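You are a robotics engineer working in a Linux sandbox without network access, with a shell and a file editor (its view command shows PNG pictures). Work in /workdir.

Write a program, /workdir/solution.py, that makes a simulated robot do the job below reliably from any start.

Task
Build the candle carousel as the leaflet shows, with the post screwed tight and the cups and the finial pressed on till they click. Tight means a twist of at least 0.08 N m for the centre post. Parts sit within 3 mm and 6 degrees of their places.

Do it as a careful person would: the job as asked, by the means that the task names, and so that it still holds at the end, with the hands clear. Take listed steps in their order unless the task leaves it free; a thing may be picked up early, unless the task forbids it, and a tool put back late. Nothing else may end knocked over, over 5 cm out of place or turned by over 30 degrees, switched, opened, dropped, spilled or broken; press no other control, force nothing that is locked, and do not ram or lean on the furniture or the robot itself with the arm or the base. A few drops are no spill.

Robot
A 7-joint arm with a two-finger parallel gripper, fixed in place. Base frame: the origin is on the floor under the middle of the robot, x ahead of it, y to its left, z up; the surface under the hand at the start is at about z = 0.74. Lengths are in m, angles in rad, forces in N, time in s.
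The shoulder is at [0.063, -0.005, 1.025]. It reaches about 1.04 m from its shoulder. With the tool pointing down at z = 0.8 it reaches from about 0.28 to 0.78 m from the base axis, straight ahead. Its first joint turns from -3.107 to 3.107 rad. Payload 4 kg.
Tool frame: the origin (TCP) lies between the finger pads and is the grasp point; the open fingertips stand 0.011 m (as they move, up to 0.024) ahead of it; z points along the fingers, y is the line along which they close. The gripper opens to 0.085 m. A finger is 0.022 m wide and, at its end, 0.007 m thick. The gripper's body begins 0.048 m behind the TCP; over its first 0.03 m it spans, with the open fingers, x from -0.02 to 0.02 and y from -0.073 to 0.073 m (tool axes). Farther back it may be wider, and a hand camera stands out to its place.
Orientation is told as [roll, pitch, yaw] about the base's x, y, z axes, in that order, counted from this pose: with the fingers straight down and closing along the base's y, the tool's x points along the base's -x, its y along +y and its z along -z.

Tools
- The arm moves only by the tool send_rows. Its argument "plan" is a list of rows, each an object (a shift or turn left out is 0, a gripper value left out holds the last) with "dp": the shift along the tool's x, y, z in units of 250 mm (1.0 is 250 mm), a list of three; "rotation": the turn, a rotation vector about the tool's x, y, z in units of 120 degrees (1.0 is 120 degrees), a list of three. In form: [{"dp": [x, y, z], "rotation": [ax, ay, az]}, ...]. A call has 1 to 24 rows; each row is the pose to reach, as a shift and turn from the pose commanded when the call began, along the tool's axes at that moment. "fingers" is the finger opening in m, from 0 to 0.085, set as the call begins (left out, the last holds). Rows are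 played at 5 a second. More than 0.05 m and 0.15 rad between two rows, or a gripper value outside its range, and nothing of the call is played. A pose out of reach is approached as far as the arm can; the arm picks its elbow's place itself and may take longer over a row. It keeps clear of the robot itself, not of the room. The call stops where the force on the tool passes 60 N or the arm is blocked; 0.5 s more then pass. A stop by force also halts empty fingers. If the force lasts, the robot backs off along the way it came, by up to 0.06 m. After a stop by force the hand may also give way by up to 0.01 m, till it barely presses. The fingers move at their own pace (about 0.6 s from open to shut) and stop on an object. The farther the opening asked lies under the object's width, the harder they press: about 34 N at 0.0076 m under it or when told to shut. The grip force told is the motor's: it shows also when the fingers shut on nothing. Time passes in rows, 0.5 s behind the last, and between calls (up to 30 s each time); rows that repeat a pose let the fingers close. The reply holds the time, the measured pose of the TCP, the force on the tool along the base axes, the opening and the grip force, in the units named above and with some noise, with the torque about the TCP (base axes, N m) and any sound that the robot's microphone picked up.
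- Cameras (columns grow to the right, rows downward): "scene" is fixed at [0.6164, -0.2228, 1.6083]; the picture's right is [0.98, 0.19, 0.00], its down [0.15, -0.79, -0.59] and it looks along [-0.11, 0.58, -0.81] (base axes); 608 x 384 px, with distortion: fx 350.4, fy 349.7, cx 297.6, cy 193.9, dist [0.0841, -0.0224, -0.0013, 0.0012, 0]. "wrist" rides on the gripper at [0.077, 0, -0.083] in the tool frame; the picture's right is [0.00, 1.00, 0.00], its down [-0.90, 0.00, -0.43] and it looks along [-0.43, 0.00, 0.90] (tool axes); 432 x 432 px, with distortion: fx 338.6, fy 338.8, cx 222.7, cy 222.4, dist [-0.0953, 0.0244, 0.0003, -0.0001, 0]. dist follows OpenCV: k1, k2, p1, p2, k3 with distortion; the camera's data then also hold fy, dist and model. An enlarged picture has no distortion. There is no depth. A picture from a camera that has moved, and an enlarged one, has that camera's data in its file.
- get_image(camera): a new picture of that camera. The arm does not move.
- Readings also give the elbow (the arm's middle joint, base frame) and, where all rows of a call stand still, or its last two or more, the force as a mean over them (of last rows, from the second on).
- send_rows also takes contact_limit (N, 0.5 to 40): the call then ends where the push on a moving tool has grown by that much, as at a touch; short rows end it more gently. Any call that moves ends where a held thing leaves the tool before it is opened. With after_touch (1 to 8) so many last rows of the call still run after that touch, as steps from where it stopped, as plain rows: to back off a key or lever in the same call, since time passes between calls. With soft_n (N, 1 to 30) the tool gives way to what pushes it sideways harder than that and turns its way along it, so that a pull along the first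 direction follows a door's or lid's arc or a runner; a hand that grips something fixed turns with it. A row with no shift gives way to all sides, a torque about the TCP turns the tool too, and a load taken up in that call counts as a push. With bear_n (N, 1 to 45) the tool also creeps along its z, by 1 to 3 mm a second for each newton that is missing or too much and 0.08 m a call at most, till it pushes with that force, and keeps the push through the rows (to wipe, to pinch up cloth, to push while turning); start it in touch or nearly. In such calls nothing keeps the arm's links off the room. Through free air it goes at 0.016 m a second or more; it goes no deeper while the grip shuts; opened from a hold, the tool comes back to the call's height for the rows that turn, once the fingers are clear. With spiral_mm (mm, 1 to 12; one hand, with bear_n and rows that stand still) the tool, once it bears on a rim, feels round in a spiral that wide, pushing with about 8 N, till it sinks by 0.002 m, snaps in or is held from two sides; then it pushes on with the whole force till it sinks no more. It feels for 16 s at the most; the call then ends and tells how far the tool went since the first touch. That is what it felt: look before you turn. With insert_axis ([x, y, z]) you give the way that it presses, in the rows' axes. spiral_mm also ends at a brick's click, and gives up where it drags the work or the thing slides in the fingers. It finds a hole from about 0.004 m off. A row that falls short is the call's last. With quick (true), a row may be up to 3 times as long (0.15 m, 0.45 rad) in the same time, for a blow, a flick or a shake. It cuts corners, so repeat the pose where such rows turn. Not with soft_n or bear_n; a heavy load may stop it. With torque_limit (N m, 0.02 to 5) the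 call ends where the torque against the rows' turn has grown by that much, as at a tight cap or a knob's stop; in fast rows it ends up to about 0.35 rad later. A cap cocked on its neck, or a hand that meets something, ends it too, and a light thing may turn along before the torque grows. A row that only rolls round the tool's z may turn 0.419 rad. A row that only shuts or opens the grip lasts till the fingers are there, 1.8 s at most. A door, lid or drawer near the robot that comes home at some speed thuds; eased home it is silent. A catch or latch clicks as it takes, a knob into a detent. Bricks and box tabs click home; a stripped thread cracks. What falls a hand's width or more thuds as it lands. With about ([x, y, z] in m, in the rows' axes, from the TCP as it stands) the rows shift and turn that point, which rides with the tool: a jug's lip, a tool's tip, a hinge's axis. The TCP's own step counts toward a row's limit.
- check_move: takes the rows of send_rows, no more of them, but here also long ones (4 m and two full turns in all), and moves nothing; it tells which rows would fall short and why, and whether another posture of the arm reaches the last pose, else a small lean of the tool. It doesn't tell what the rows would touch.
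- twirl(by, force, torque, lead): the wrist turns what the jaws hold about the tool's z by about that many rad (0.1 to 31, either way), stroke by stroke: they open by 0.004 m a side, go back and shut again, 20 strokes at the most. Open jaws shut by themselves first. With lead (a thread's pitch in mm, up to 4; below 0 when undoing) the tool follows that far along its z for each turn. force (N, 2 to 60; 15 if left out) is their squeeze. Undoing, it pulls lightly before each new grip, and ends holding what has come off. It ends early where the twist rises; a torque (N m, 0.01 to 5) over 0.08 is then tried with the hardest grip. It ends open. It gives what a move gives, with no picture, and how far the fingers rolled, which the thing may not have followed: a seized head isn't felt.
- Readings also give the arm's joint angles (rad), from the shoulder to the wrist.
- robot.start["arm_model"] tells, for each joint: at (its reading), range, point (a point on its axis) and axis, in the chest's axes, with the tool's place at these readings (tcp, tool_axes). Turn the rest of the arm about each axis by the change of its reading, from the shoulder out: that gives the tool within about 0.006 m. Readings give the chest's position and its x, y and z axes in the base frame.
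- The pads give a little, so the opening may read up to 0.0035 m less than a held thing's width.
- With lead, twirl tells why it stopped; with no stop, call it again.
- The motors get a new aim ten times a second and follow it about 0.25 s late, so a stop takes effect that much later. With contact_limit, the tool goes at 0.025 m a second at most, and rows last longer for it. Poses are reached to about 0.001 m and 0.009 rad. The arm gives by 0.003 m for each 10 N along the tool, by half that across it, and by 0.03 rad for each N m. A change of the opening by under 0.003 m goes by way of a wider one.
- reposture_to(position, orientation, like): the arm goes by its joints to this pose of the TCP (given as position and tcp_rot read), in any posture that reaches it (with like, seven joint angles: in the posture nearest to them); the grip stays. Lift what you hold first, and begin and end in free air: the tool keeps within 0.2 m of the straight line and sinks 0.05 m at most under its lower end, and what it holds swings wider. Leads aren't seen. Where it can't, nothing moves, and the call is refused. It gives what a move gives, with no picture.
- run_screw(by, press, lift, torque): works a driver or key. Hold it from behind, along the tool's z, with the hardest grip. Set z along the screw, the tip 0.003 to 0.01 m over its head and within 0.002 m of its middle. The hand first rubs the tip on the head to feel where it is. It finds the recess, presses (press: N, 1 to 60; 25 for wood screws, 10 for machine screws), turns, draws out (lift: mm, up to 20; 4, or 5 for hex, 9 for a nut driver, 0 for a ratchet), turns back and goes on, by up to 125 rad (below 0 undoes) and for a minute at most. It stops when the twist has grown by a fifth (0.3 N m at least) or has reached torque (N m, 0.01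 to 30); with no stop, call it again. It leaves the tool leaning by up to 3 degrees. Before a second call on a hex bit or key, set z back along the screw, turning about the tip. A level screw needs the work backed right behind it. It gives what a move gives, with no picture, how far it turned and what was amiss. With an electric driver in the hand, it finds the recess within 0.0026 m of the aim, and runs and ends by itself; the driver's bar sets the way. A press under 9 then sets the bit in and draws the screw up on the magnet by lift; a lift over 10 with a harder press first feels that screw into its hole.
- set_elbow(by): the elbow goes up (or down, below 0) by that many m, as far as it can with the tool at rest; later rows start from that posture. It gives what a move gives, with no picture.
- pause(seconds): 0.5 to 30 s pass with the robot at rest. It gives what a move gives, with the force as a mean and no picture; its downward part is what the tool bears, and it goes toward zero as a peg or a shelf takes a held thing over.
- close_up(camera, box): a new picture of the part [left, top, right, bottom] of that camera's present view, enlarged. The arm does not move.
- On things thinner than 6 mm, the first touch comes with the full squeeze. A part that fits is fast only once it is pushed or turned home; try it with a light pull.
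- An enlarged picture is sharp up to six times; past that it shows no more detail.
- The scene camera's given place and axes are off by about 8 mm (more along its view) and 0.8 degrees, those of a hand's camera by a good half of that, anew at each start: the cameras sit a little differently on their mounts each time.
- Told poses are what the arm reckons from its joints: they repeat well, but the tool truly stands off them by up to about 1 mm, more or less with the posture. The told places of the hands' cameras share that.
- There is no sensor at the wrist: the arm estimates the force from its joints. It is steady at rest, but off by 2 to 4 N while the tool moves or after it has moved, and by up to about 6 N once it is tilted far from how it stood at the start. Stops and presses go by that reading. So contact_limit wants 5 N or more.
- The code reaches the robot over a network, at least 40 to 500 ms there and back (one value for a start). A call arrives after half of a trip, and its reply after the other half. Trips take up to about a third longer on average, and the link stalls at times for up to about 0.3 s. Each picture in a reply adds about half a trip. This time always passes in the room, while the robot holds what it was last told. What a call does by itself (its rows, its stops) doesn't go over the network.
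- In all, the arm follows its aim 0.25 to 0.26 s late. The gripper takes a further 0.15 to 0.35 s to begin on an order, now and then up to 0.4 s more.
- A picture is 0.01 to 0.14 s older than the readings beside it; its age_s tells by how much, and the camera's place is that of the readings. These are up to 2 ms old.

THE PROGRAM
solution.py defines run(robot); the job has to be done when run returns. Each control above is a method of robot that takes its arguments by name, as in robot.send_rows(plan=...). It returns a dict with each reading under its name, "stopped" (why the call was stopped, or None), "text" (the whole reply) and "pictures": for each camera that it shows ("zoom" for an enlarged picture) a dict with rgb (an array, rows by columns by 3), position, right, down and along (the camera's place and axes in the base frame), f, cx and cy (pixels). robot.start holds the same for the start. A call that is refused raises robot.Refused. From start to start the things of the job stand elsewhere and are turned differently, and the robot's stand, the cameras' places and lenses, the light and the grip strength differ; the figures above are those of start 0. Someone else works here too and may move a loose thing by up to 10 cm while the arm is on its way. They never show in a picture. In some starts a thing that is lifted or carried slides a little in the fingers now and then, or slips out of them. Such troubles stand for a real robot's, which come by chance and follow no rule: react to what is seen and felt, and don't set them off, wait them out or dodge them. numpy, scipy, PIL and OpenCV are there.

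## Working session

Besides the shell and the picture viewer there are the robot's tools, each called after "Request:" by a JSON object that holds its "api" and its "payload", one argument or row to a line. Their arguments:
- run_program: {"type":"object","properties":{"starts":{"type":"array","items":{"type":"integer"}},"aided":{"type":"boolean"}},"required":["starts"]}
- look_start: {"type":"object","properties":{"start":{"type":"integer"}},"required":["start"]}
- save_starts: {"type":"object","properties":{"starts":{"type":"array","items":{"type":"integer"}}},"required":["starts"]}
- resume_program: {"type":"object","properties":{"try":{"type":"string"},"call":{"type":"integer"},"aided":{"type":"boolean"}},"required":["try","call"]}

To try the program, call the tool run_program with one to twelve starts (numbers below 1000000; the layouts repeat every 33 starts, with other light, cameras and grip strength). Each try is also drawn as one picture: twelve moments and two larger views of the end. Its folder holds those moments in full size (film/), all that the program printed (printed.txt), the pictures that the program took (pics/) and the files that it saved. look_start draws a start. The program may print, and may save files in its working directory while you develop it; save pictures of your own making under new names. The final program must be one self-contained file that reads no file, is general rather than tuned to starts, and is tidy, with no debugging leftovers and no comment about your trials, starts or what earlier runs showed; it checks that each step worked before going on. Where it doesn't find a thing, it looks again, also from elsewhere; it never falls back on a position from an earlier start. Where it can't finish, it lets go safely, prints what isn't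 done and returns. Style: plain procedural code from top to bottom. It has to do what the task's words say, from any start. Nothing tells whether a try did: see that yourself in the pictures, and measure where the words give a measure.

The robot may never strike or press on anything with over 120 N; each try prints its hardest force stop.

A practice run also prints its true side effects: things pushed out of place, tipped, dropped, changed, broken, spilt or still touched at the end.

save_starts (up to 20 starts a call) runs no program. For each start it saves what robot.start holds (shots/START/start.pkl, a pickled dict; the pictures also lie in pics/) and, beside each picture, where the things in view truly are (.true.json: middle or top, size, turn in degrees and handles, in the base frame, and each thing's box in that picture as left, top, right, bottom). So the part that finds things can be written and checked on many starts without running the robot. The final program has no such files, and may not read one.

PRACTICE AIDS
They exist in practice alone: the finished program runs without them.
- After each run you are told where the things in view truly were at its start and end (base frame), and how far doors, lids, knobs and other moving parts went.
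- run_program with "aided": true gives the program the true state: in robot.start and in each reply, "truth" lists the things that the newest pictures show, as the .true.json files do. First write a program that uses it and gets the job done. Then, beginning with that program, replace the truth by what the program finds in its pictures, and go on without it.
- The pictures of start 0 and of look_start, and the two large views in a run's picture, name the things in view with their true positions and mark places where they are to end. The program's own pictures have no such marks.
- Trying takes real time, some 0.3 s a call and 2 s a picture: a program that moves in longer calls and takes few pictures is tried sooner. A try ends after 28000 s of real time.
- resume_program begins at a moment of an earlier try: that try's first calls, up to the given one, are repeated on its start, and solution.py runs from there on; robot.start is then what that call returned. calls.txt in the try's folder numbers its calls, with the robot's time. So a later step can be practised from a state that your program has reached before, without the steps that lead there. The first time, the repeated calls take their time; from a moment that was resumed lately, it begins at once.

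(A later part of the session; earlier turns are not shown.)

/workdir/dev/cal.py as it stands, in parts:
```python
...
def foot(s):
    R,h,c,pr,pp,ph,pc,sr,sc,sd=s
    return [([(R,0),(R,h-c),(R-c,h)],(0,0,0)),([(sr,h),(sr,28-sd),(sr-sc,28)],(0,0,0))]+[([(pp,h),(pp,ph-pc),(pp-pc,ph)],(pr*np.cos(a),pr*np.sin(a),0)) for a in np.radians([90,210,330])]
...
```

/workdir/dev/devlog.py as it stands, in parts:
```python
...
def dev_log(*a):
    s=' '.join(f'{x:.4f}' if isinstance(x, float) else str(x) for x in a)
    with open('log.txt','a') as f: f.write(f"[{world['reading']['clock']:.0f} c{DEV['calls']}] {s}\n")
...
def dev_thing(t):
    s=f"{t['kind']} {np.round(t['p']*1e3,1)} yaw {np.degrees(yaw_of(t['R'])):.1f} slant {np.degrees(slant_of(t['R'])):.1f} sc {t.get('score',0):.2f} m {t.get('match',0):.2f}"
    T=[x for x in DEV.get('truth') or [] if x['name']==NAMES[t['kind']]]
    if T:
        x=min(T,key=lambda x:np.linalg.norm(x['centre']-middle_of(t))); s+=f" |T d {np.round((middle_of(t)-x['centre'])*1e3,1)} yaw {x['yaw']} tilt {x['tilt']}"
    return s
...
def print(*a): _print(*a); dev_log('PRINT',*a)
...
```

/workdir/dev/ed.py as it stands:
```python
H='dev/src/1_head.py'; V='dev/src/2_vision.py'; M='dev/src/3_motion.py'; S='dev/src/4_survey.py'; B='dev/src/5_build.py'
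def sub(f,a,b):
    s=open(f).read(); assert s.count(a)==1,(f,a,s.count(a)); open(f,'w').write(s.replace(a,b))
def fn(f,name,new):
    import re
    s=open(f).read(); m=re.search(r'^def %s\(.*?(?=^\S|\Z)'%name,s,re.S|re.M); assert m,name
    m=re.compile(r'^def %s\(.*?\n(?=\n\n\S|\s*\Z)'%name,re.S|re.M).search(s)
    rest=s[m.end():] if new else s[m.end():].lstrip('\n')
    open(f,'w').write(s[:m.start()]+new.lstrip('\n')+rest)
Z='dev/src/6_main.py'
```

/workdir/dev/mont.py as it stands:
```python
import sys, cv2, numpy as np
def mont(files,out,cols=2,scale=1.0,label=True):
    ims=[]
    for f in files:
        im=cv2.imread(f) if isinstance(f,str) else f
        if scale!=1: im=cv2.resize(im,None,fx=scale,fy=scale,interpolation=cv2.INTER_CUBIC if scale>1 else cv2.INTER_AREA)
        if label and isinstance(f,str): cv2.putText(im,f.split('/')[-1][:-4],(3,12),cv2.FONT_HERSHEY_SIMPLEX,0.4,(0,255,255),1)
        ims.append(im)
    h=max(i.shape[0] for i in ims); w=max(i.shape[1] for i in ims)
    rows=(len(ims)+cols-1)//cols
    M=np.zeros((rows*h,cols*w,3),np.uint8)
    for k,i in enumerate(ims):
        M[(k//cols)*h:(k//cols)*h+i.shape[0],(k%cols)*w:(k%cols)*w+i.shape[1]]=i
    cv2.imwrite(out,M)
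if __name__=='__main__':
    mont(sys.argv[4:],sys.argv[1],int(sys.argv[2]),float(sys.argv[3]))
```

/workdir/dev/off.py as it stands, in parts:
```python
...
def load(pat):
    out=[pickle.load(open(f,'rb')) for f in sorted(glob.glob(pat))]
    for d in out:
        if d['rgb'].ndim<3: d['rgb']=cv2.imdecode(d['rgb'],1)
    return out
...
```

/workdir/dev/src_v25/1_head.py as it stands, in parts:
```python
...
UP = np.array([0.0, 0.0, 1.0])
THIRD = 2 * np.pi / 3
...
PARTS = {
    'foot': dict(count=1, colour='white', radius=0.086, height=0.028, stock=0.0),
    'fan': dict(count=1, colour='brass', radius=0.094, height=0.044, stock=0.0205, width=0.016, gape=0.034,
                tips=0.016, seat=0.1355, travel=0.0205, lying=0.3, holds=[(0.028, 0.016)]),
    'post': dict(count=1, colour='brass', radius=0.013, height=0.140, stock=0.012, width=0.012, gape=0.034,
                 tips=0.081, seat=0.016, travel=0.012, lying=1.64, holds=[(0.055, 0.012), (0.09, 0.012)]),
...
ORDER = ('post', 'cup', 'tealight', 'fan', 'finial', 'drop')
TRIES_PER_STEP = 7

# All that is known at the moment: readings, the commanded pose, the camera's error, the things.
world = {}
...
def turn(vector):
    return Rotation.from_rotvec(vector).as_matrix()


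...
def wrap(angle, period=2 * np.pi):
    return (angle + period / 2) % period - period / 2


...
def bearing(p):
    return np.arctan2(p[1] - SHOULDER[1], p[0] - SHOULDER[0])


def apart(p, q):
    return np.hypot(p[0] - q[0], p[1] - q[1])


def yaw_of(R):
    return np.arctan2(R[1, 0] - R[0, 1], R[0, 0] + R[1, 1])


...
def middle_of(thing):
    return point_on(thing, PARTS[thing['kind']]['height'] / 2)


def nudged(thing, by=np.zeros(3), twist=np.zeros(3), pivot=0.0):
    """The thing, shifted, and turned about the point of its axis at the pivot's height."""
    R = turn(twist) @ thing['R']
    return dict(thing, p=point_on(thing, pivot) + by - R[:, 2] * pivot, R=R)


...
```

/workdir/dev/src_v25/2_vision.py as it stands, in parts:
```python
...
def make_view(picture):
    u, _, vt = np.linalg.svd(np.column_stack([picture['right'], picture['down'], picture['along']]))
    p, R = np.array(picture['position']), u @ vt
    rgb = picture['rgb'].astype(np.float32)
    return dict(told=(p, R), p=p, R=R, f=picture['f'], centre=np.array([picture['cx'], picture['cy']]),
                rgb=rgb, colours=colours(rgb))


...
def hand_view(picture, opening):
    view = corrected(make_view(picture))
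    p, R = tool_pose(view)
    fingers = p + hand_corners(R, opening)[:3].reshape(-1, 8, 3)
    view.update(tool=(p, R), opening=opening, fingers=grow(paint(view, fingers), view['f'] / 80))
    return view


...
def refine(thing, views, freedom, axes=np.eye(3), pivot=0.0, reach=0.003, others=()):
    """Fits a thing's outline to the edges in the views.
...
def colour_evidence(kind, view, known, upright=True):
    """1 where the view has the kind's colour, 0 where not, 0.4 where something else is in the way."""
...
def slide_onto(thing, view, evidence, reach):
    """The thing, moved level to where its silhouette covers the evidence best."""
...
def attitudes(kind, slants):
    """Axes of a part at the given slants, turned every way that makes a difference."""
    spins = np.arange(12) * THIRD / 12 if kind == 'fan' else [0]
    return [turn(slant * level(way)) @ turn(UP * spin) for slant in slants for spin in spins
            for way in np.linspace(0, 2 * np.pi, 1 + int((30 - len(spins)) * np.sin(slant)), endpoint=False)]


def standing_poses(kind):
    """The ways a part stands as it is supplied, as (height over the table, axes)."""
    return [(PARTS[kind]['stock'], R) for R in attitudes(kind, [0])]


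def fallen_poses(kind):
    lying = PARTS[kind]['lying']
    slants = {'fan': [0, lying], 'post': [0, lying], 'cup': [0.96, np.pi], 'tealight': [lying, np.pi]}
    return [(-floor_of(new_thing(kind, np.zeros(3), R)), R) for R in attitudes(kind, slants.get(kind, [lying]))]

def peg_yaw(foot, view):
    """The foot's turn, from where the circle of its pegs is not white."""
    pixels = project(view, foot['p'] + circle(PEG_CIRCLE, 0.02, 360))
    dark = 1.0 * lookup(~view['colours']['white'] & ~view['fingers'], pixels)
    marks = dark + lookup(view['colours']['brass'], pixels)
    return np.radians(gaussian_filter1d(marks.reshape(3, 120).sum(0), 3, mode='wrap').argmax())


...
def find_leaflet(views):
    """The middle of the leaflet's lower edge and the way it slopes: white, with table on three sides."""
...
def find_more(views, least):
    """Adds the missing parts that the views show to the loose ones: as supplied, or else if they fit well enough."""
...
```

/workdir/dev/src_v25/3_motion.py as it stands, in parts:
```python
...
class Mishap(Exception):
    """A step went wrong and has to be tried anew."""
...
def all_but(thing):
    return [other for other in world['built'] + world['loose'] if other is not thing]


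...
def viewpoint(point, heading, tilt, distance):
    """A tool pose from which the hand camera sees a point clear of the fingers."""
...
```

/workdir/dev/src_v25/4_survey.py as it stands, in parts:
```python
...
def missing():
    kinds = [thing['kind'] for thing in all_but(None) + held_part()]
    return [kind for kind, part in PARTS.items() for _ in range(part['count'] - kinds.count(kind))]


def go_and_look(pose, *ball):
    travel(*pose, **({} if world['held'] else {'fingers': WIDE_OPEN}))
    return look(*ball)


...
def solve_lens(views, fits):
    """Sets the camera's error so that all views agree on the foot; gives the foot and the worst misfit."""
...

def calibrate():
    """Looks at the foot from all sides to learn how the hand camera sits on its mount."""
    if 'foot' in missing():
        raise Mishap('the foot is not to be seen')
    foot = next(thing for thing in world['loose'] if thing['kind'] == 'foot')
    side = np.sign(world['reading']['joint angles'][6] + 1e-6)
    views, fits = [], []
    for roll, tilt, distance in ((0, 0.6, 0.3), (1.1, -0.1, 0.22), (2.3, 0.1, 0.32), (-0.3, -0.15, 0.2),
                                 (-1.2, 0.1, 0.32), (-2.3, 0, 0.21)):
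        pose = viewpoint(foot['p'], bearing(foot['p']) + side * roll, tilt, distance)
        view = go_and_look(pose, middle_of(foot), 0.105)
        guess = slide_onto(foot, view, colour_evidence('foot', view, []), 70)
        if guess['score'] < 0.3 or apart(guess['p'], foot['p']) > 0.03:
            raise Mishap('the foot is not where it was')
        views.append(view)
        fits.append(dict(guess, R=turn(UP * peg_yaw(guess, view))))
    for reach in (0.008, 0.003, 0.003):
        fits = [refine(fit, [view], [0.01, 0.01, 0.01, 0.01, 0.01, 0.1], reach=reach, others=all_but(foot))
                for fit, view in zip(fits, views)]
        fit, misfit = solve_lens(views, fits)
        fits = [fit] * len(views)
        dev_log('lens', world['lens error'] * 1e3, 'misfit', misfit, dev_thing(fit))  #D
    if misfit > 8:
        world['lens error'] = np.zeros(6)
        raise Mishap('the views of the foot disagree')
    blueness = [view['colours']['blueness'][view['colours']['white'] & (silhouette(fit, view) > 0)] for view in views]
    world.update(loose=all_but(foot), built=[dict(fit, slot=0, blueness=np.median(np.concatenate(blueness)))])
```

View /tmp/m.png

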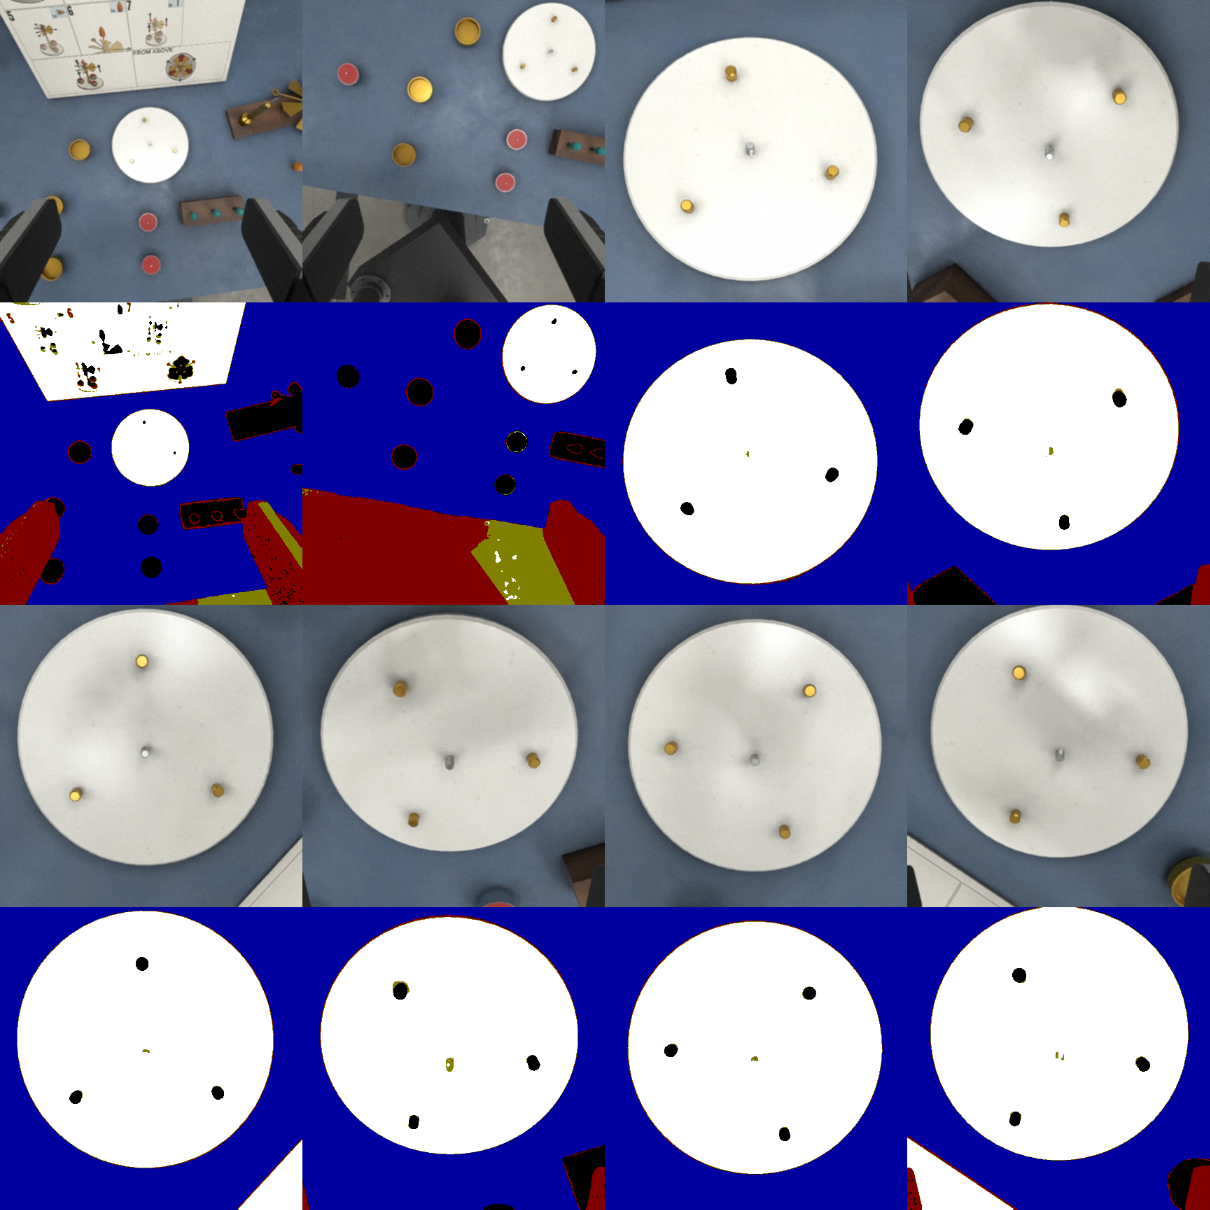

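```bash
cd /workdir && for f in runs/0{2,3,4}*/log.txt; do grep " lens " $f | tail -1 | sed -E 's/.*lens \[([^]]*)\] misfit ([0-9.]+).*\] yaw ([-0-9.]+) slant.*yaw ([-0-9.]+) tilt.*/\1 \2 \3 \4/' | sed "s|$| $(echo $f | sed -E 's/.*start([0-9]+).*/\1/')|"; done > /tmp/lens.txt; python3 - <<'EOF'
import numpy as np
rows={}
for l in open('/tmp/lens.txt'):
    try: x=list(map(float,l.split()))
    except: continue
    if len(x)==10: rows[x[-1]]=x
a=np.array(list(rows.values())); np.set_printoptions(precision=1,suppress=True,linewidth=150)
print(len(a),a[:,:7].std(0),abs(a[:,:7]).max(0))
dy=(a[:,7]-a[:,8]-90+60)%120-60
print(np.c_[a,dy][(abs(dy)>1)|(abs(a[:,2])>9)])
EOF
```

```text
85 [2.5 2.8 5.6 4.7 4.1 3.9 0.4] [ 6.5  6.8 16.5 14.3 11.5  9.   3.3]
[[  -2.    -1.1   11.2    3.    -3.5    1.7    2.2   36.1  -54.    51.     0.1]
 [   1.     3.8   11.3   -3.3    7.5    0.8    2.3   69.1   99.    68.     0.1]
 [   1.6   -0.9  -11.     3.2    3.9    5.7    2.2   74.9 -135.    70.    -0.1]
 [   0.6    0.2   -9.4   11.3   -5.5    6.6    1.9   96.3    7.    76.    -0.7]
 [   0.1    1.5   -9.6   -8.     3.8   -1.4    1.9   69.1   99.   101.     0.1]
 [  -1.3    0.8   10.6    0.6   -4.2    0.     2.1  101.2 -109.   107.     0.2]
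 [   1.3    4.1   10.6    3.9    3.1   -0.3    2.1   85.4   -4.    79.    -0.6]
 [   0.5   -5.     9.6    1.     5.    -3.5    1.9  108.7 -101.    81.    -0.3]
 [  -1.6   -1.   -10.1   -1.8    2.4   -1.6    2.    36.4  -54.    84.     0.4]
 [  -5.1    2.   -11.3    3.6    1.5   -5.3    2.3   41.6  -48.   139.    -0.4]
 [   1.8    1.6   16.5   -0.2    4.1    1.9    3.3   44.8  -38.   170.    -7.2]]
```

```bash
cd /workdir && cat > dev/t6.py <<'EOF'
exec(open('dev/off.py').read())
import re
rng=np.random.default_rng(int(sys.argv[1]))
dirs=sorted(glob.glob('runs/04[01]_*'))[int(sys.argv[1])::2]
for dd in dirs:
    log=open(dd+'/log.txt').read()
    n=int(re.search(r'STEP post.*?  v(\d+) ',log,re.S).group(1))
    P=lambda k: load(f'{dd}/v{k:03d}.pkl')[0]
    st=P(n)['state']; e=st['lens error']; true=st['built'][0]
    if 'carousel' in log.split('STEP post')[0]: continue
    tyaw=[x['yaw'] for x in P(n-1)['truth'] if 'foot' in x['name']][0]+90
    for ez in (None,0.02,-0.02):
        e2=e.copy() if ez is None else np.r_[rng.normal(0,0.005,2),ez,rng.normal(0,0.009,3)]
        def W(k):
            d=P(k); v=make_view(d); p,R=v['told']; p,R=p+R@e[:3],R@turn(e[3:]); R2=R@turn(e2[3:]).T; p2=p-R2@e2[:3]
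            return hand_view(dict(d,position=p2,right=R2[:,0],down=R2[:,1],along=R2[:,2]),d['width'])
        world.update({'lens error':np.zeros(6),'leaflet':None,'built':[],'loose':[],'held':None,'empty spots':[],'reading':{'joint angles':[0]*7}})
        views=[W(k) for k in range(3)]
        world['leaflet']=find_leaflet(views); find_more(views,1.4)
        s=f"{dd[5:]} {ez} leaflet {world['leaflet'] is not None} missing {missing()} "+''.join(f"{t['kind']} {t['score']:.2f} {t['match']:.2f} " for t in world['loose'] if t['kind'] in('foot','fan'))
        it=iter(range(n-6,n)); go_and_look=lambda *a: W(next(it)); viewpoint=lambda *a: None
        try:
            calibrate(); f=world['built'][0]
            s+=f"| de {((world['lens error']-e2)*1e3).round(1)} dyaw {np.degrees(wrap(yaw_of(f['R'])-np.radians(tyaw),THIRD)):.1f} {world.get('dbg','')}"
        except Mishap as m: s+='| '+str(m)
        print(s,flush=True)
EOF
(python3 dev/t6.py 0 > /tmp/a0 & python3 dev/t6.py 1 > /tmp/a1; wait); cat /tmp/a0 /tmp/a1 | cut -c1-170
```

```text
040_start107 None leaflet True missing ['drop'] foot 0.71 0.58 fan 0.68 0.96 | de [-0.  0.  0.  0.  0.  0.] dyaw 0.2 
040_start107 0.02 leaflet True missing ['drop'] foot 0.61 0.48 fan 0.65 0.84 | the views of the foot disagree
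040_start107 -0.02 leaflet True missing ['drop', 'drop'] foot 0.93 0.73 fan 0.66 0.73 | de [ 0.  -0.1  0.1 -0.1 -0.5  1.9] dyaw 0.0 
040_start138 None leaflet True missing [] foot 0.89 0.75 fan 0.69 0.96 | de [ 0.  0. -0.  0. -0.  0.] dyaw -0.3 
040_start138 0.02 leaflet True missing [] foot 0.73 0.50 fan 0.62 0.73 | the foot is not where it was
040_start138 -0.02 leaflet True missing [] foot 0.85 0.62 fan 0.69 0.78 | the foot is not where it was
040_start141 None leaflet True missing [] foot 0.86 0.80 fan 0.75 0.99 | de [ 0.  0.  0.  0. -0. -0.] dyaw 0.1 
040_start141 0.02 leaflet True missing [] foot 0.67 0.59 fan 0.66 0.68 | the foot is not where it was
040_start141 -0.02 leaflet True missing [] foot 0.92 0.81 fan 0.73 0.81 | de [-0.   0.   0.1  0.2  0.3 -0.9] dyaw 0.1 
040_start143 None leaflet True missing [] foot 0.71 0.63 fan 0.63 0.89 | de [-0.  0. -0.  0. -0.  0.] dyaw 0.2 
040_start143 0.02 leaflet True missing [] foot 0.59 0.52 fan 0.59 0.76 | the foot is not where it was
040_start143 -0.02 leaflet True missing [] foot 0.93 0.68 fan 0.61 0.77 | de [-0.1  0.   0.1  0.2  0.5 -1.8] dyaw 0.3 
040_start145 None leaflet True missing [] foot 0.77 0.72 fan 0.74 0.99 | de [ 0. -0.  0. -0. -0. -0.] dyaw -0.6 
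040_start145 0.02 leaflet True missing [] foot 0.66 0.58 fan 0.71 0.81 | the foot is not where it was
040_start145 -0.02 leaflet True missing [] foot 0.77 0.60 fan 0.68 0.74 | de [ 0.1 -0.2  0.2 -0.4 -0.2 -0.4] dyaw -0.6 
041_start146 None leaflet True missing ['drop'] foot 0.73 0.63 fan 0.65 0.92 | de [-0.  0. -0.  0.  0. -0.] dyaw 0.3 
041_start146 0.02 leaflet True missing ['foot'] fan 0.60 0.74 | the foot is not to be seen
041_start146 -0.02 leaflet True missing ['drop'] foot 0.94 0.63 fan 0.64 0.71 | de [-0.  -0.1  0.1 -0.3  0.1 -0.3] dyaw 0.3 
041_start148 None leaflet True missing ['drop'] foot 0.93 1.00 fan 0.68 0.96 | de [-0.  0. -0.  0. -0.  0.] dyaw -0.6 
041_start148 0.02 leaflet True missing [] foot 0.61 0.46 fan 0.66 0.85 | the foot is not where it was
041_start148 -0.02 leaflet True missing [] foot 0.94 0.76 fan 0.62 0.74 | de [ 0.2 -0.2  0.1 -0.5 -1.1  3.2] dyaw -0.8 
041_start150 None leaflet True missing ['drop'] foot 0.93 0.94 fan 0.74 0.99 | de [-0. -0.  0. -0.  0. -0.] dyaw 0.1 
041_start150 0.02 leaflet True missing ['drop'] foot 0.62 0.67 fan 0.70 0.84 | the foot is not where it was
041_start150 -0.02 leaflet True missing ['drop'] foot 0.93 0.86 fan 0.69 0.76 | de [-0.  -0.1  0.1 -0.2  0.4 -2.1] dyaw 0.2 
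041_start167 None leaflet True missing ['drop', 'drop', 'drop'] foot 0.97 0.94 fan 0.69 0.99 | de [ 0. -0.  0. -0. -0.  0.] dyaw 0.1 
041_start167 0.02 leaflet True missing ['drop', 'drop', 'drop'] foot 0.63 0.50 fan 0.66 0.79 | de [ 0.   0.1 -0.1  0.2 -0.5  2.5] dyaw -0.0 
041_start167 -0.02 leaflet True missing ['drop', 'drop', 'drop'] foot 0.93 0.69 fan 0.65 0.73 | de [-0.2 -0.1  0.1 -0.1  1.4 -3.7] dyaw 0.4 
041_start169 None leaflet True missing [] foot 0.97 0.97 fan 0.69 0.99 | de [ 0.  0. -0. -0. -0. -0.] dyaw -0.1 
041_start169 0.02 leaflet True missing [] foot 0.55 0.66 fan 0.64 0.78 | the foot is not where it was
041_start169 -0.02 leaflet True missing [] foot 0.93 0.86 fan 0.65 0.77 | de [ 0.  -0.   0.1  0.  -0.4  2.5] dyaw -0.2 
040_start116 None leaflet True missing [] foot 0.84 0.80 fan 0.64 0.91 | de [ 0.  0.  0.  0. -0. -0.] dyaw 0.4 
040_start116 0.02 leaflet True missing [] foot 0.53 0.49 fan 0.62 0.81 | de [-0.1 -0.2 -0.  -0.8  0.7 -1.8] dyaw 0.5 
040_start116 -0.02 leaflet True missing [] foot 0.86 0.58 fan 0.60 0.73 | de [ 0.  -0.   0.1 -0.  -0.1  0.7] dyaw 0.4 
040_start136 None leaflet True missing [] foot 0.88 0.85 fan 0.70 0.94 | de [ 0.  0. -0.  0.  0. -0.] dyaw -0.1 
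040_start136 0.02 leaflet True missing [] foot 0.53 0.62 fan 0.63 0.78 | de [ 0.   0.  -0.1  0.1 -0.1  0.4] dyaw -0.2 
040_start136 -0.02 leaflet True missing [] foot 0.93 0.83 fan 0.65 0.77 | de [-0.1 -0.   0.1  0.   0.3 -0.1] dyaw -0.1 
040_start139 None leaflet True missing [] foot 0.97 0.89 fan 0.56 0.89 | de [ 0. -0. -0.  0. -0.  0.] dyaw -0.4 
040_start139 0.02 leaflet True missing [] foot 0.66 0.66 fan 0.59 0.85 | the foot is not where it was
040_start139 -0.02 leaflet True missing [] foot 0.93 0.73 fan 0.56 0.82 | de [-0.   0.1  0.   0.3  0.2 -1.3] dyaw -0.3 
040_start142 None leaflet True missing ['tealight'] foot 0.81 0.78 fan 0.75 0.99 | de [ 0.  0.  0.  0.  0. -0.] dyaw -0.7 
040_start142 0.02 leaflet True missing ['tealight'] foot 0.66 0.59 fan 0.51 1.00 | the foot is not where it was
040_start142 -0.02 leaflet True missing ['tealight'] foot 0.75 0.64 fan 0.72 0.84 | the foot is not where it was
040_start144 None leaflet True missing [] foot 0.86 0.91 fan 0.67 0.99 | de [ 0.  0.  0.  0. -0.  0.] dyaw -0.2 
040_start144 0.02 leaflet True missing [] foot 0.49 0.86 fan 0.63 0.78 | the foot is not where it was
040_start144 -0.02 leaflet True missing [] foot 0.94 0.62 fan 0.62 0.77 | de [ 0.1  0.2  1.9  1.7 -0.1 -0.8] dyaw -0.2 
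040_start84 None leaflet True missing [] foot 0.97 0.98 fan 0.71 0.97 | de [ 0.  0. -0.  0. -0.  0.] dyaw 0.4 
040_start84 0.02 leaflet True missing [] foot 0.62 0.62 fan 0.71 0.81 | the foot is not where it was
040_start84 -0.02 leaflet True missing [] foot 0.93 0.82 fan 0.69 0.84 | de [-0.  -0.1  0.1 -0.2  0.2 -0.4] dyaw 0.4 
041_start147 None leaflet True missing [] foot 0.93 0.99 fan 0.72 0.97 | de [ 0. -0.  0. -0.  0. -0.] dyaw -0.3 
041_start147 0.02 leaflet True missing [] foot 0.64 0.59 fan 0.67 0.78 | de [-0.1  0.  -0.1 -0.1  0.5 -1.4] dyaw -0.2 
041_start147 -0.02 leaflet True missing [] foot 0.93 0.84 fan 0.64 0.81 | de [-0.1 -0.2  0.1 -0.7  0.6 -2. ] dyaw -0.2 
041_start149 None leaflet True missing [] foot 0.78 0.83 fan 0.58 0.98 | de [ 0.  0. -0.  0. -0.  0.] dyaw -0.0 
041_start149 0.02 leaflet True missing [] foot 0.67 0.54 fan 0.55 0.81 | the foot is not where it was
041_start149 -0.02 leaflet True missing [] foot 0.81 0.71 fan 0.54 0.84 | de [-0.   0.   0.1  0.2  0.1  0.1] dyaw -0.1 
041_start151 None leaflet True missing [] foot 0.82 0.80 fan 0.64 0.96 | de [-0. -0.  0. -0.  0. -0.] dyaw 0.0 
041_start151 0.02 leaflet True missing [] foot 0.51 0.59 fan 0.58 0.70 | de [-0.1  0.2 -0.1  0.5  0.8 -2.1] dyaw 0.2 
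041_start151 -0.02 leaflet True missing [] foot 0.94 0.60 fan 0.60 0.73 | the foot is not where it was
041_start166 None leaflet True missing [] foot 0.98 0.97 fan 0.67 0.97 | de [-0. -0. -0.  0. -0.  0.] dyaw 0.0 
041_start166 0.02 leaflet True missing [] foot 0.62 0.48 fan 0.63 0.78 | the foot is not where it was
041_start166 -0.02 leaflet True missing [] foot 0.92 0.71 fan 0.59 0.81 | the foot is not where it was
041_start168 None leaflet True missing ['drop', 'drop'] foot 0.88 0.98 fan 0.68 0.95 | de [ 0.  0. -0.  0. -0. -0.] dyaw 0.0 
041_start168 0.02 leaflet True missing ['foot', 'drop', 'drop'] fan 0.62 0.80 | the foot is not to be seen
041_start168 -0.02 leaflet True missing ['drop'] foot 0.94 0.67 fan 0.66 0.84 | the foot is not where it was
041_start170 None leaflet True missing ['foot', 'cup', 'drop'] fan 0.50 0.81 | the foot is not to be seen
041_start170 0.02 leaflet True missing ['foot', 'cup', 'drop'] fan 0.49 0.78 | the foot is not to be seen
041_start170 -0.02 leaflet True missing ['cup', 'drop'] foot 0.94 0.70 fan 0.50 0.70 | de [-0.1  1.   0.1  3.4  0.7 -0.8] dyaw -0.0 
```

```bash
cd /workdir && cat > /tmp/e.py <<'EOF'
exec(open('dev/ed.py').read())
fn(V,'standing_poses','''
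def standing_poses(kind):
    """The ways a part stands as it is supplied, as (height over the table, axes).

    Till the camera is calibrated, the foot may seem to stand higher or lower than it does.
    """
    errors = (0, -0.013, 0.013) if kind == 'foot' and not world['built'] else (0,)
    return [(PARTS[kind]['stock'] + error, R) for error in errors for R in attitudes(kind, [0])]
''')
sub(S,"""        view = go_and_look(pose, middle_of(foot), 0.105)
        guess = slide_onto(foot, view, colour_evidence('foot', view, []), 70)
        if guess['score'] < 0.3 or apart(guess['p'], foot['p']) > 0.03:
            raise Mishap('the foot is not where it was')
        views.append(view)
        fits.append(dict(guess, R=turn(UP * peg_yaw(guess, view))))
    for reach in (0.008, 0.003, 0.003):
        fits = [refine(fit, [view], [0.01, 0.01, 0.01, 0.01, 0.01, 0.1], reach=reach, others=all_but(foot))
                for fit, view in zip(fits, views)]
        fit, misfit = solve_lens(views, fits)
        fits = [fit] * len(views)
        dev_log('lens', world['lens error'] * 1e3, 'misfit', misfit, dev_thing(fit))  #D
    if misfit > 8:
        world['lens error'] = np.zeros(6)
        raise Mishap('the views of the foot disagree')
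""","""        views.append(go_and_look(pose, middle_of(fit), 0.105))
        fits.append(sight_foot(fit, views[-1], all_but(foot)))
        fit, misfit = solve_lens(views, fits)
        dev_log('lens', world['lens error'] * 1e3, 'misfit', misfit, dev_thing(fits[-1]))  #D
        world['dbg'] = world.get('dbg', [])[:len(fits) - 1] + [(round(float(misfit)), round(fits[-1]['score'], 2))]
        if fits[-1]['score'] < 0.3 or misfit > 25:
            world['lens error'] = np.zeros(6)
            raise Mishap('the foot is not where it was')
    for _ in range(2):
        fit, misfit = solve_lens(views, [refine(fit, [view], FREE_FIT, others=all_but(foot)) for view in views])
        dev_log('lens', world['lens error'] * 1e3, 'misfit', misfit, dev_thing(fit))  #D
    if misfit > 8:
        world['lens error'] = np.zeros(6)
        raise Mishap('the views of the foot disagree')
""")
sub(S,"""    views, fits = [], []
    for roll, tilt""","""    views, fits, fit = [], [], foot
    for roll, tilt""")
sub(S,"pose = viewpoint(foot['p'], bearing(foot['p']) + side * roll, tilt, distance)","pose = viewpoint(fit['p'], bearing(fit['p']) + side * roll, tilt, distance)")
sub(S,"def calibrate():",'''def sight_foot(foot, view, others):
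    """The foot as one view shows it, at whatever height it seems to stand."""
    white = colour_evidence('foot', view, [])
    guess = max((slide_onto(nudged(foot, height * UP), view, white, 90) for height in (0, -0.008, 0.008)),
                key=lambda guess: guess['score'])
    for reach in (0.008, 0.003):
        guess = refine(dict(guess, R=turn(UP * peg_yaw(guess, view))), [view], FREE_FIT, reach=reach, others=others)
    return guess


def calibrate():''')
sub(H,"TRIES_PER_STEP = 7\n","TRIES_PER_STEP = 7\nFREE_FIT = [0.01, 0.01, 0.01, 0.01, 0.01, 0.1]\n")
EOF
python3 /tmp/e.py; (python3 dev/t6.py 0 > /tmp/a0 & python3 dev/t6.py 1 > /tmp/a1; wait); cat /tmp/a0 /tmp/a1 | sed 's/leaflet True missing//' | cut -c1-220
```

```text
040_start107 None  ['drop'] foot 0.97 0.99 fan 0.68 0.96 | the foot is not where it was
040_start107 0.02  ['drop'] foot 0.78 0.66 fan 0.65 0.84 | the foot is not where it was
040_start107 -0.02  ['drop', 'drop'] foot 0.98 0.99 fan 0.66 0.73 | the foot is not where it was
040_start138 None  [] foot 0.89 0.75 fan 0.69 0.96 | de [-0.  -0.   0.  -0.1  0.   0.8] dyaw -0.3 [(0, 0.95), (2, 0.98), (3, 0.96), (9, 0.94), (10, 0.95), (13, 0.93)]
040_start138 0.02  [] foot 0.88 0.73 fan 0.62 0.73 | the foot is not where it was
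040_start138 -0.02  [] foot 0.90 0.87 fan 0.69 0.78 | the foot is not where it was
040_start141 None  [] foot 0.97 1.00 fan 0.75 0.99 | de [-0.  -0.   0.  -0.1  0.1 -0.2] dyaw 0.1 [(1, 0.95), (7, 0.95), (17, 0.98), (20, 0.93), (23, 0.98), (24, 0.96)]
040_start141 0.02  [] foot 0.80 0.82 fan 0.66 0.68 | the foot is not where it was
040_start141 -0.02  [] foot 0.97 0.99 fan 0.73 0.81 | the foot is not where it was
040_start143 None  [] foot 0.96 0.98 fan 0.63 0.89 | the foot is not where it was
040_start143 0.02  [] foot 0.76 0.68 fan 0.59 0.76 | the foot is not where it was
040_start143 -0.02  [] foot 0.98 0.97 fan 0.61 0.77 | the foot is not where it was
040_start145 None  [] foot 0.79 0.83 fan 0.74 0.99 | de [ 0.  -0.1  0.  -0.3 -0.1 -0.5] dyaw -0.5 [(1, 0.96), (6, 0.95), (10, 0.98), (15, 0.95), (17, 0.98), (17, 0.98)]
040_start145 0.02  [] foot 0.73 0.63 fan 0.71 0.81 | the foot is not where it was
040_start145 -0.02  [] foot 0.81 0.78 fan 0.68 0.74 | the foot is not where it was
041_start146 None  ['drop'] foot 0.98 0.98 fan 0.65 0.92 | the foot is not where it was
041_start146 0.02  [] foot 0.74 0.64 fan 0.60 0.74 | the foot is not where it was
041_start146 -0.02  ['drop'] foot 0.98 0.98 fan 0.64 0.71 | the foot is not where it was
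041_start148 None  ['drop'] foot 0.93 1.00 fan 0.68 0.96 | de [ 0.  -0.2  0.  -0.7 -0.   0.2] dyaw -0.6 [(1, 0.96), (1, 0.93), (6, 0.96), (6, 0.98), (6, 0.95), (7, 0.96)]
041_start148 0.02  [] foot 0.81 0.67 fan 0.66 0.85 | the foot is not where it was
041_start148 -0.02  [] foot 0.98 0.99 fan 0.62 0.74 | the foot is not where it was
041_start150 None  ['drop'] foot 0.93 0.94 fan 0.74 0.99 | de [ 0.  -0.   0.  -0.1 -0.   0.1] dyaw 0.1 [(1, 0.96), (2, 0.91), (8, 0.97), (14, 0.98), (14, 0.95), (21, 0.94)]
041_start150 0.02  ['drop'] foot 0.82 0.74 fan 0.70 0.84 | the foot is not where it was
041_start150 -0.02  ['drop'] foot 0.97 0.99 fan 0.69 0.76 | the foot is not where it was
041_start167 None  ['drop', 'drop', 'drop'] foot 0.97 0.94 fan 0.69 0.99 | de [ 0.1  0.  -0.   0.1 -0.1 -0.6] dyaw 0.2 [(0, 0.98), (3, 0.97), (7, 0.96), (7, 0.93), (8, 0.95), (9, 0.92)]
041_start167 0.02  ['drop', 'drop', 'drop'] foot 0.88 0.79 fan 0.66 0.79 | the foot is not where it was
041_start167 -0.02  ['drop', 'drop', 'drop'] foot 0.97 0.97 fan 0.65 0.73 | the foot is not where it was
041_start169 None  [] foot 0.97 0.97 fan 0.69 0.99 | de [ 0.1 -0.   0.3 -0.2 -0.2 -0.7] dyaw -0.1 [(1, 0.96), (1, 0.97), (5, 0.95), (18, 0.96), (24, 0.97), (23, 0.93)]
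041_start169 0.02  [] foot 0.82 0.72 fan 0.64 0.78 | the foot is not where it was
041_start169 -0.02  [] foot 0.98 0.99 fan 0.65 0.77 | the foot is not where it was
040_start116 None  [] foot 0.89 0.86 fan 0.64 0.91 | de [ 0.  -0.2  0.  -0.7 -0.2  0.1] dyaw 0.4 [(0, 0.98), (4, 0.93), (5, 0.96), (11, 0.96), (13, 0.98), (23, 0.96)]
040_start116 0.02  [] foot 0.70 0.58 fan 0.62 0.81 | the foot is not where it was
040_start116 -0.02  [] foot 0.90 0.97 fan 0.60 0.73 | the foot is not where it was
040_start136 None  [] foot 0.97 0.93 fan 0.70 0.94 | de [-0.   0.1 -0.   0.3  0.2 -0.1] dyaw -0.1 [(1, 0.95), (7, 0.98), (16, 0.98), (18, 0.89), (17, 0.96), (22, 0.92)]
040_start136 0.02  [] foot 0.79 0.69 fan 0.63 0.78 | the foot is not where it was
040_start136 -0.02  [] foot 0.98 0.98 fan 0.65 0.77 | the foot is not where it was
040_start139 None  [] foot 0.93 0.97 fan 0.56 0.89 | the foot is not where it was
040_start139 0.02  [] foot 0.84 0.75 fan 0.59 0.85 | the foot is not where it was
040_start139 -0.02  [] foot 0.98 0.98 fan 0.56 0.82 | the foot is not where it was
040_start142 None  ['tealight'] foot 0.81 0.78 fan 0.75 0.99 | the views of the foot disagree
040_start142 0.02  ['tealight'] foot 0.78 0.72 fan 0.51 1.00 | the foot is not where it was
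040_start142 -0.02  ['tealight'] foot 0.79 0.84 fan 0.72 0.84 | the foot is not where it was
040_start144 None  [] foot 0.97 0.98 fan 0.67 0.99 | de [-0.1 -0.   0.  -0.1  0.3 -0.6] dyaw -0.2 [(1, 0.98), (3, 0.91), (8, 0.95), (9, 0.95), (8, 0.97), (10, 0.98)]
040_start144 0.02  [] foot 0.74 0.65 fan 0.63 0.78 | the foot is not where it was
040_start144 -0.02  [] foot 0.98 0.98 fan 0.62 0.77 | the foot is not where it was
040_start84 None  [] foot 0.97 0.98 fan 0.71 0.97 | the foot is not where it was
040_start84 0.02  [] foot 0.85 0.81 fan 0.71 0.81 | the foot is not where it was
040_start84 -0.02  [] foot 0.97 1.00 fan 0.69 0.84 | the foot is not where it was
041_start147 None  [] foot 0.93 0.99 fan 0.72 0.97 | de [ 0. -0.  0. -0. -0.  0.] dyaw -0.3 [(1, 0.96), (3, 0.92), (8, 0.97), (8, 0.97), (7, 0.95), (9, 0.93)]
041_start147 0.02  [] foot 0.76 0.79 fan 0.67 0.78 | the foot is not where it was
041_start147 -0.02  [] foot 0.98 0.99 fan 0.64 0.81 | the foot is not where it was
041_start149 None  [] foot 0.84 0.88 fan 0.58 0.98 | de [ 0.1 -0.2  0.  -0.4  0.1 -3. ] dyaw 0.2 [(1, 0.95), (5, 0.89), (11, 0.98), (22, 0.68), (23, 0.98), (21, 0.92)]
041_start149 0.02  [] foot 0.76 0.78 fan 0.55 0.81 | the foot is not where it was
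041_start149 -0.02  [] foot 0.84 0.87 fan 0.54 0.84 | the foot is not where it was
041_start151 None  [] foot 0.98 0.95 fan 0.64 0.96 | de [ 0.   0.  -0.   0.1 -0.   0. ] dyaw 0.0 [(1, 0.95), (5, 0.96), (13, 0.98), (14, 0.92), (13, 0.97), (13, 0.94)]
041_start151 0.02  [] foot 0.71 0.56 fan 0.58 0.70 | the foot is not where it was
041_start151 -0.02  [] foot 0.99 0.96 fan 0.60 0.73 | the foot is not where it was
041_start166 None  [] foot 0.98 0.97 fan 0.67 0.97 | de [ 0.   0.1 -0.   0.4  0.1 -0.7] dyaw 0.1 [(1, 0.98), (4, 0.98), (9, 0.96), (13, 0.93), (17, 0.98), (18, 0.97)]
041_start166 0.02  [] foot 0.83 0.77 fan 0.63 0.78 | the foot is not where it was
041_start166 -0.02  [] foot 0.97 0.92 fan 0.59 0.81 | the foot is not where it was
041_start168 None  ['drop', 'drop'] foot 0.97 0.93 fan 0.68 0.95 | the foot is not where it was
041_start168 0.02  ['drop', 'drop'] foot 0.75 0.67 fan 0.62 0.80 | the foot is not where it was
041_start168 -0.02  ['drop'] foot 0.98 0.99 fan 0.66 0.84 | the foot is not where it was
041_start170 None  ['cup', 'drop'] foot 0.81 0.78 fan 0.50 0.81 | the foot is not where it was
041_start170 0.02  ['cup', 'drop'] foot 0.71 0.64 fan 0.49 0.78 | the foot is not where it was
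041_start170 -0.02  ['cup', 'drop'] foot 0.98 0.97 fan 0.50 0.70 | the foot is not where it was
```

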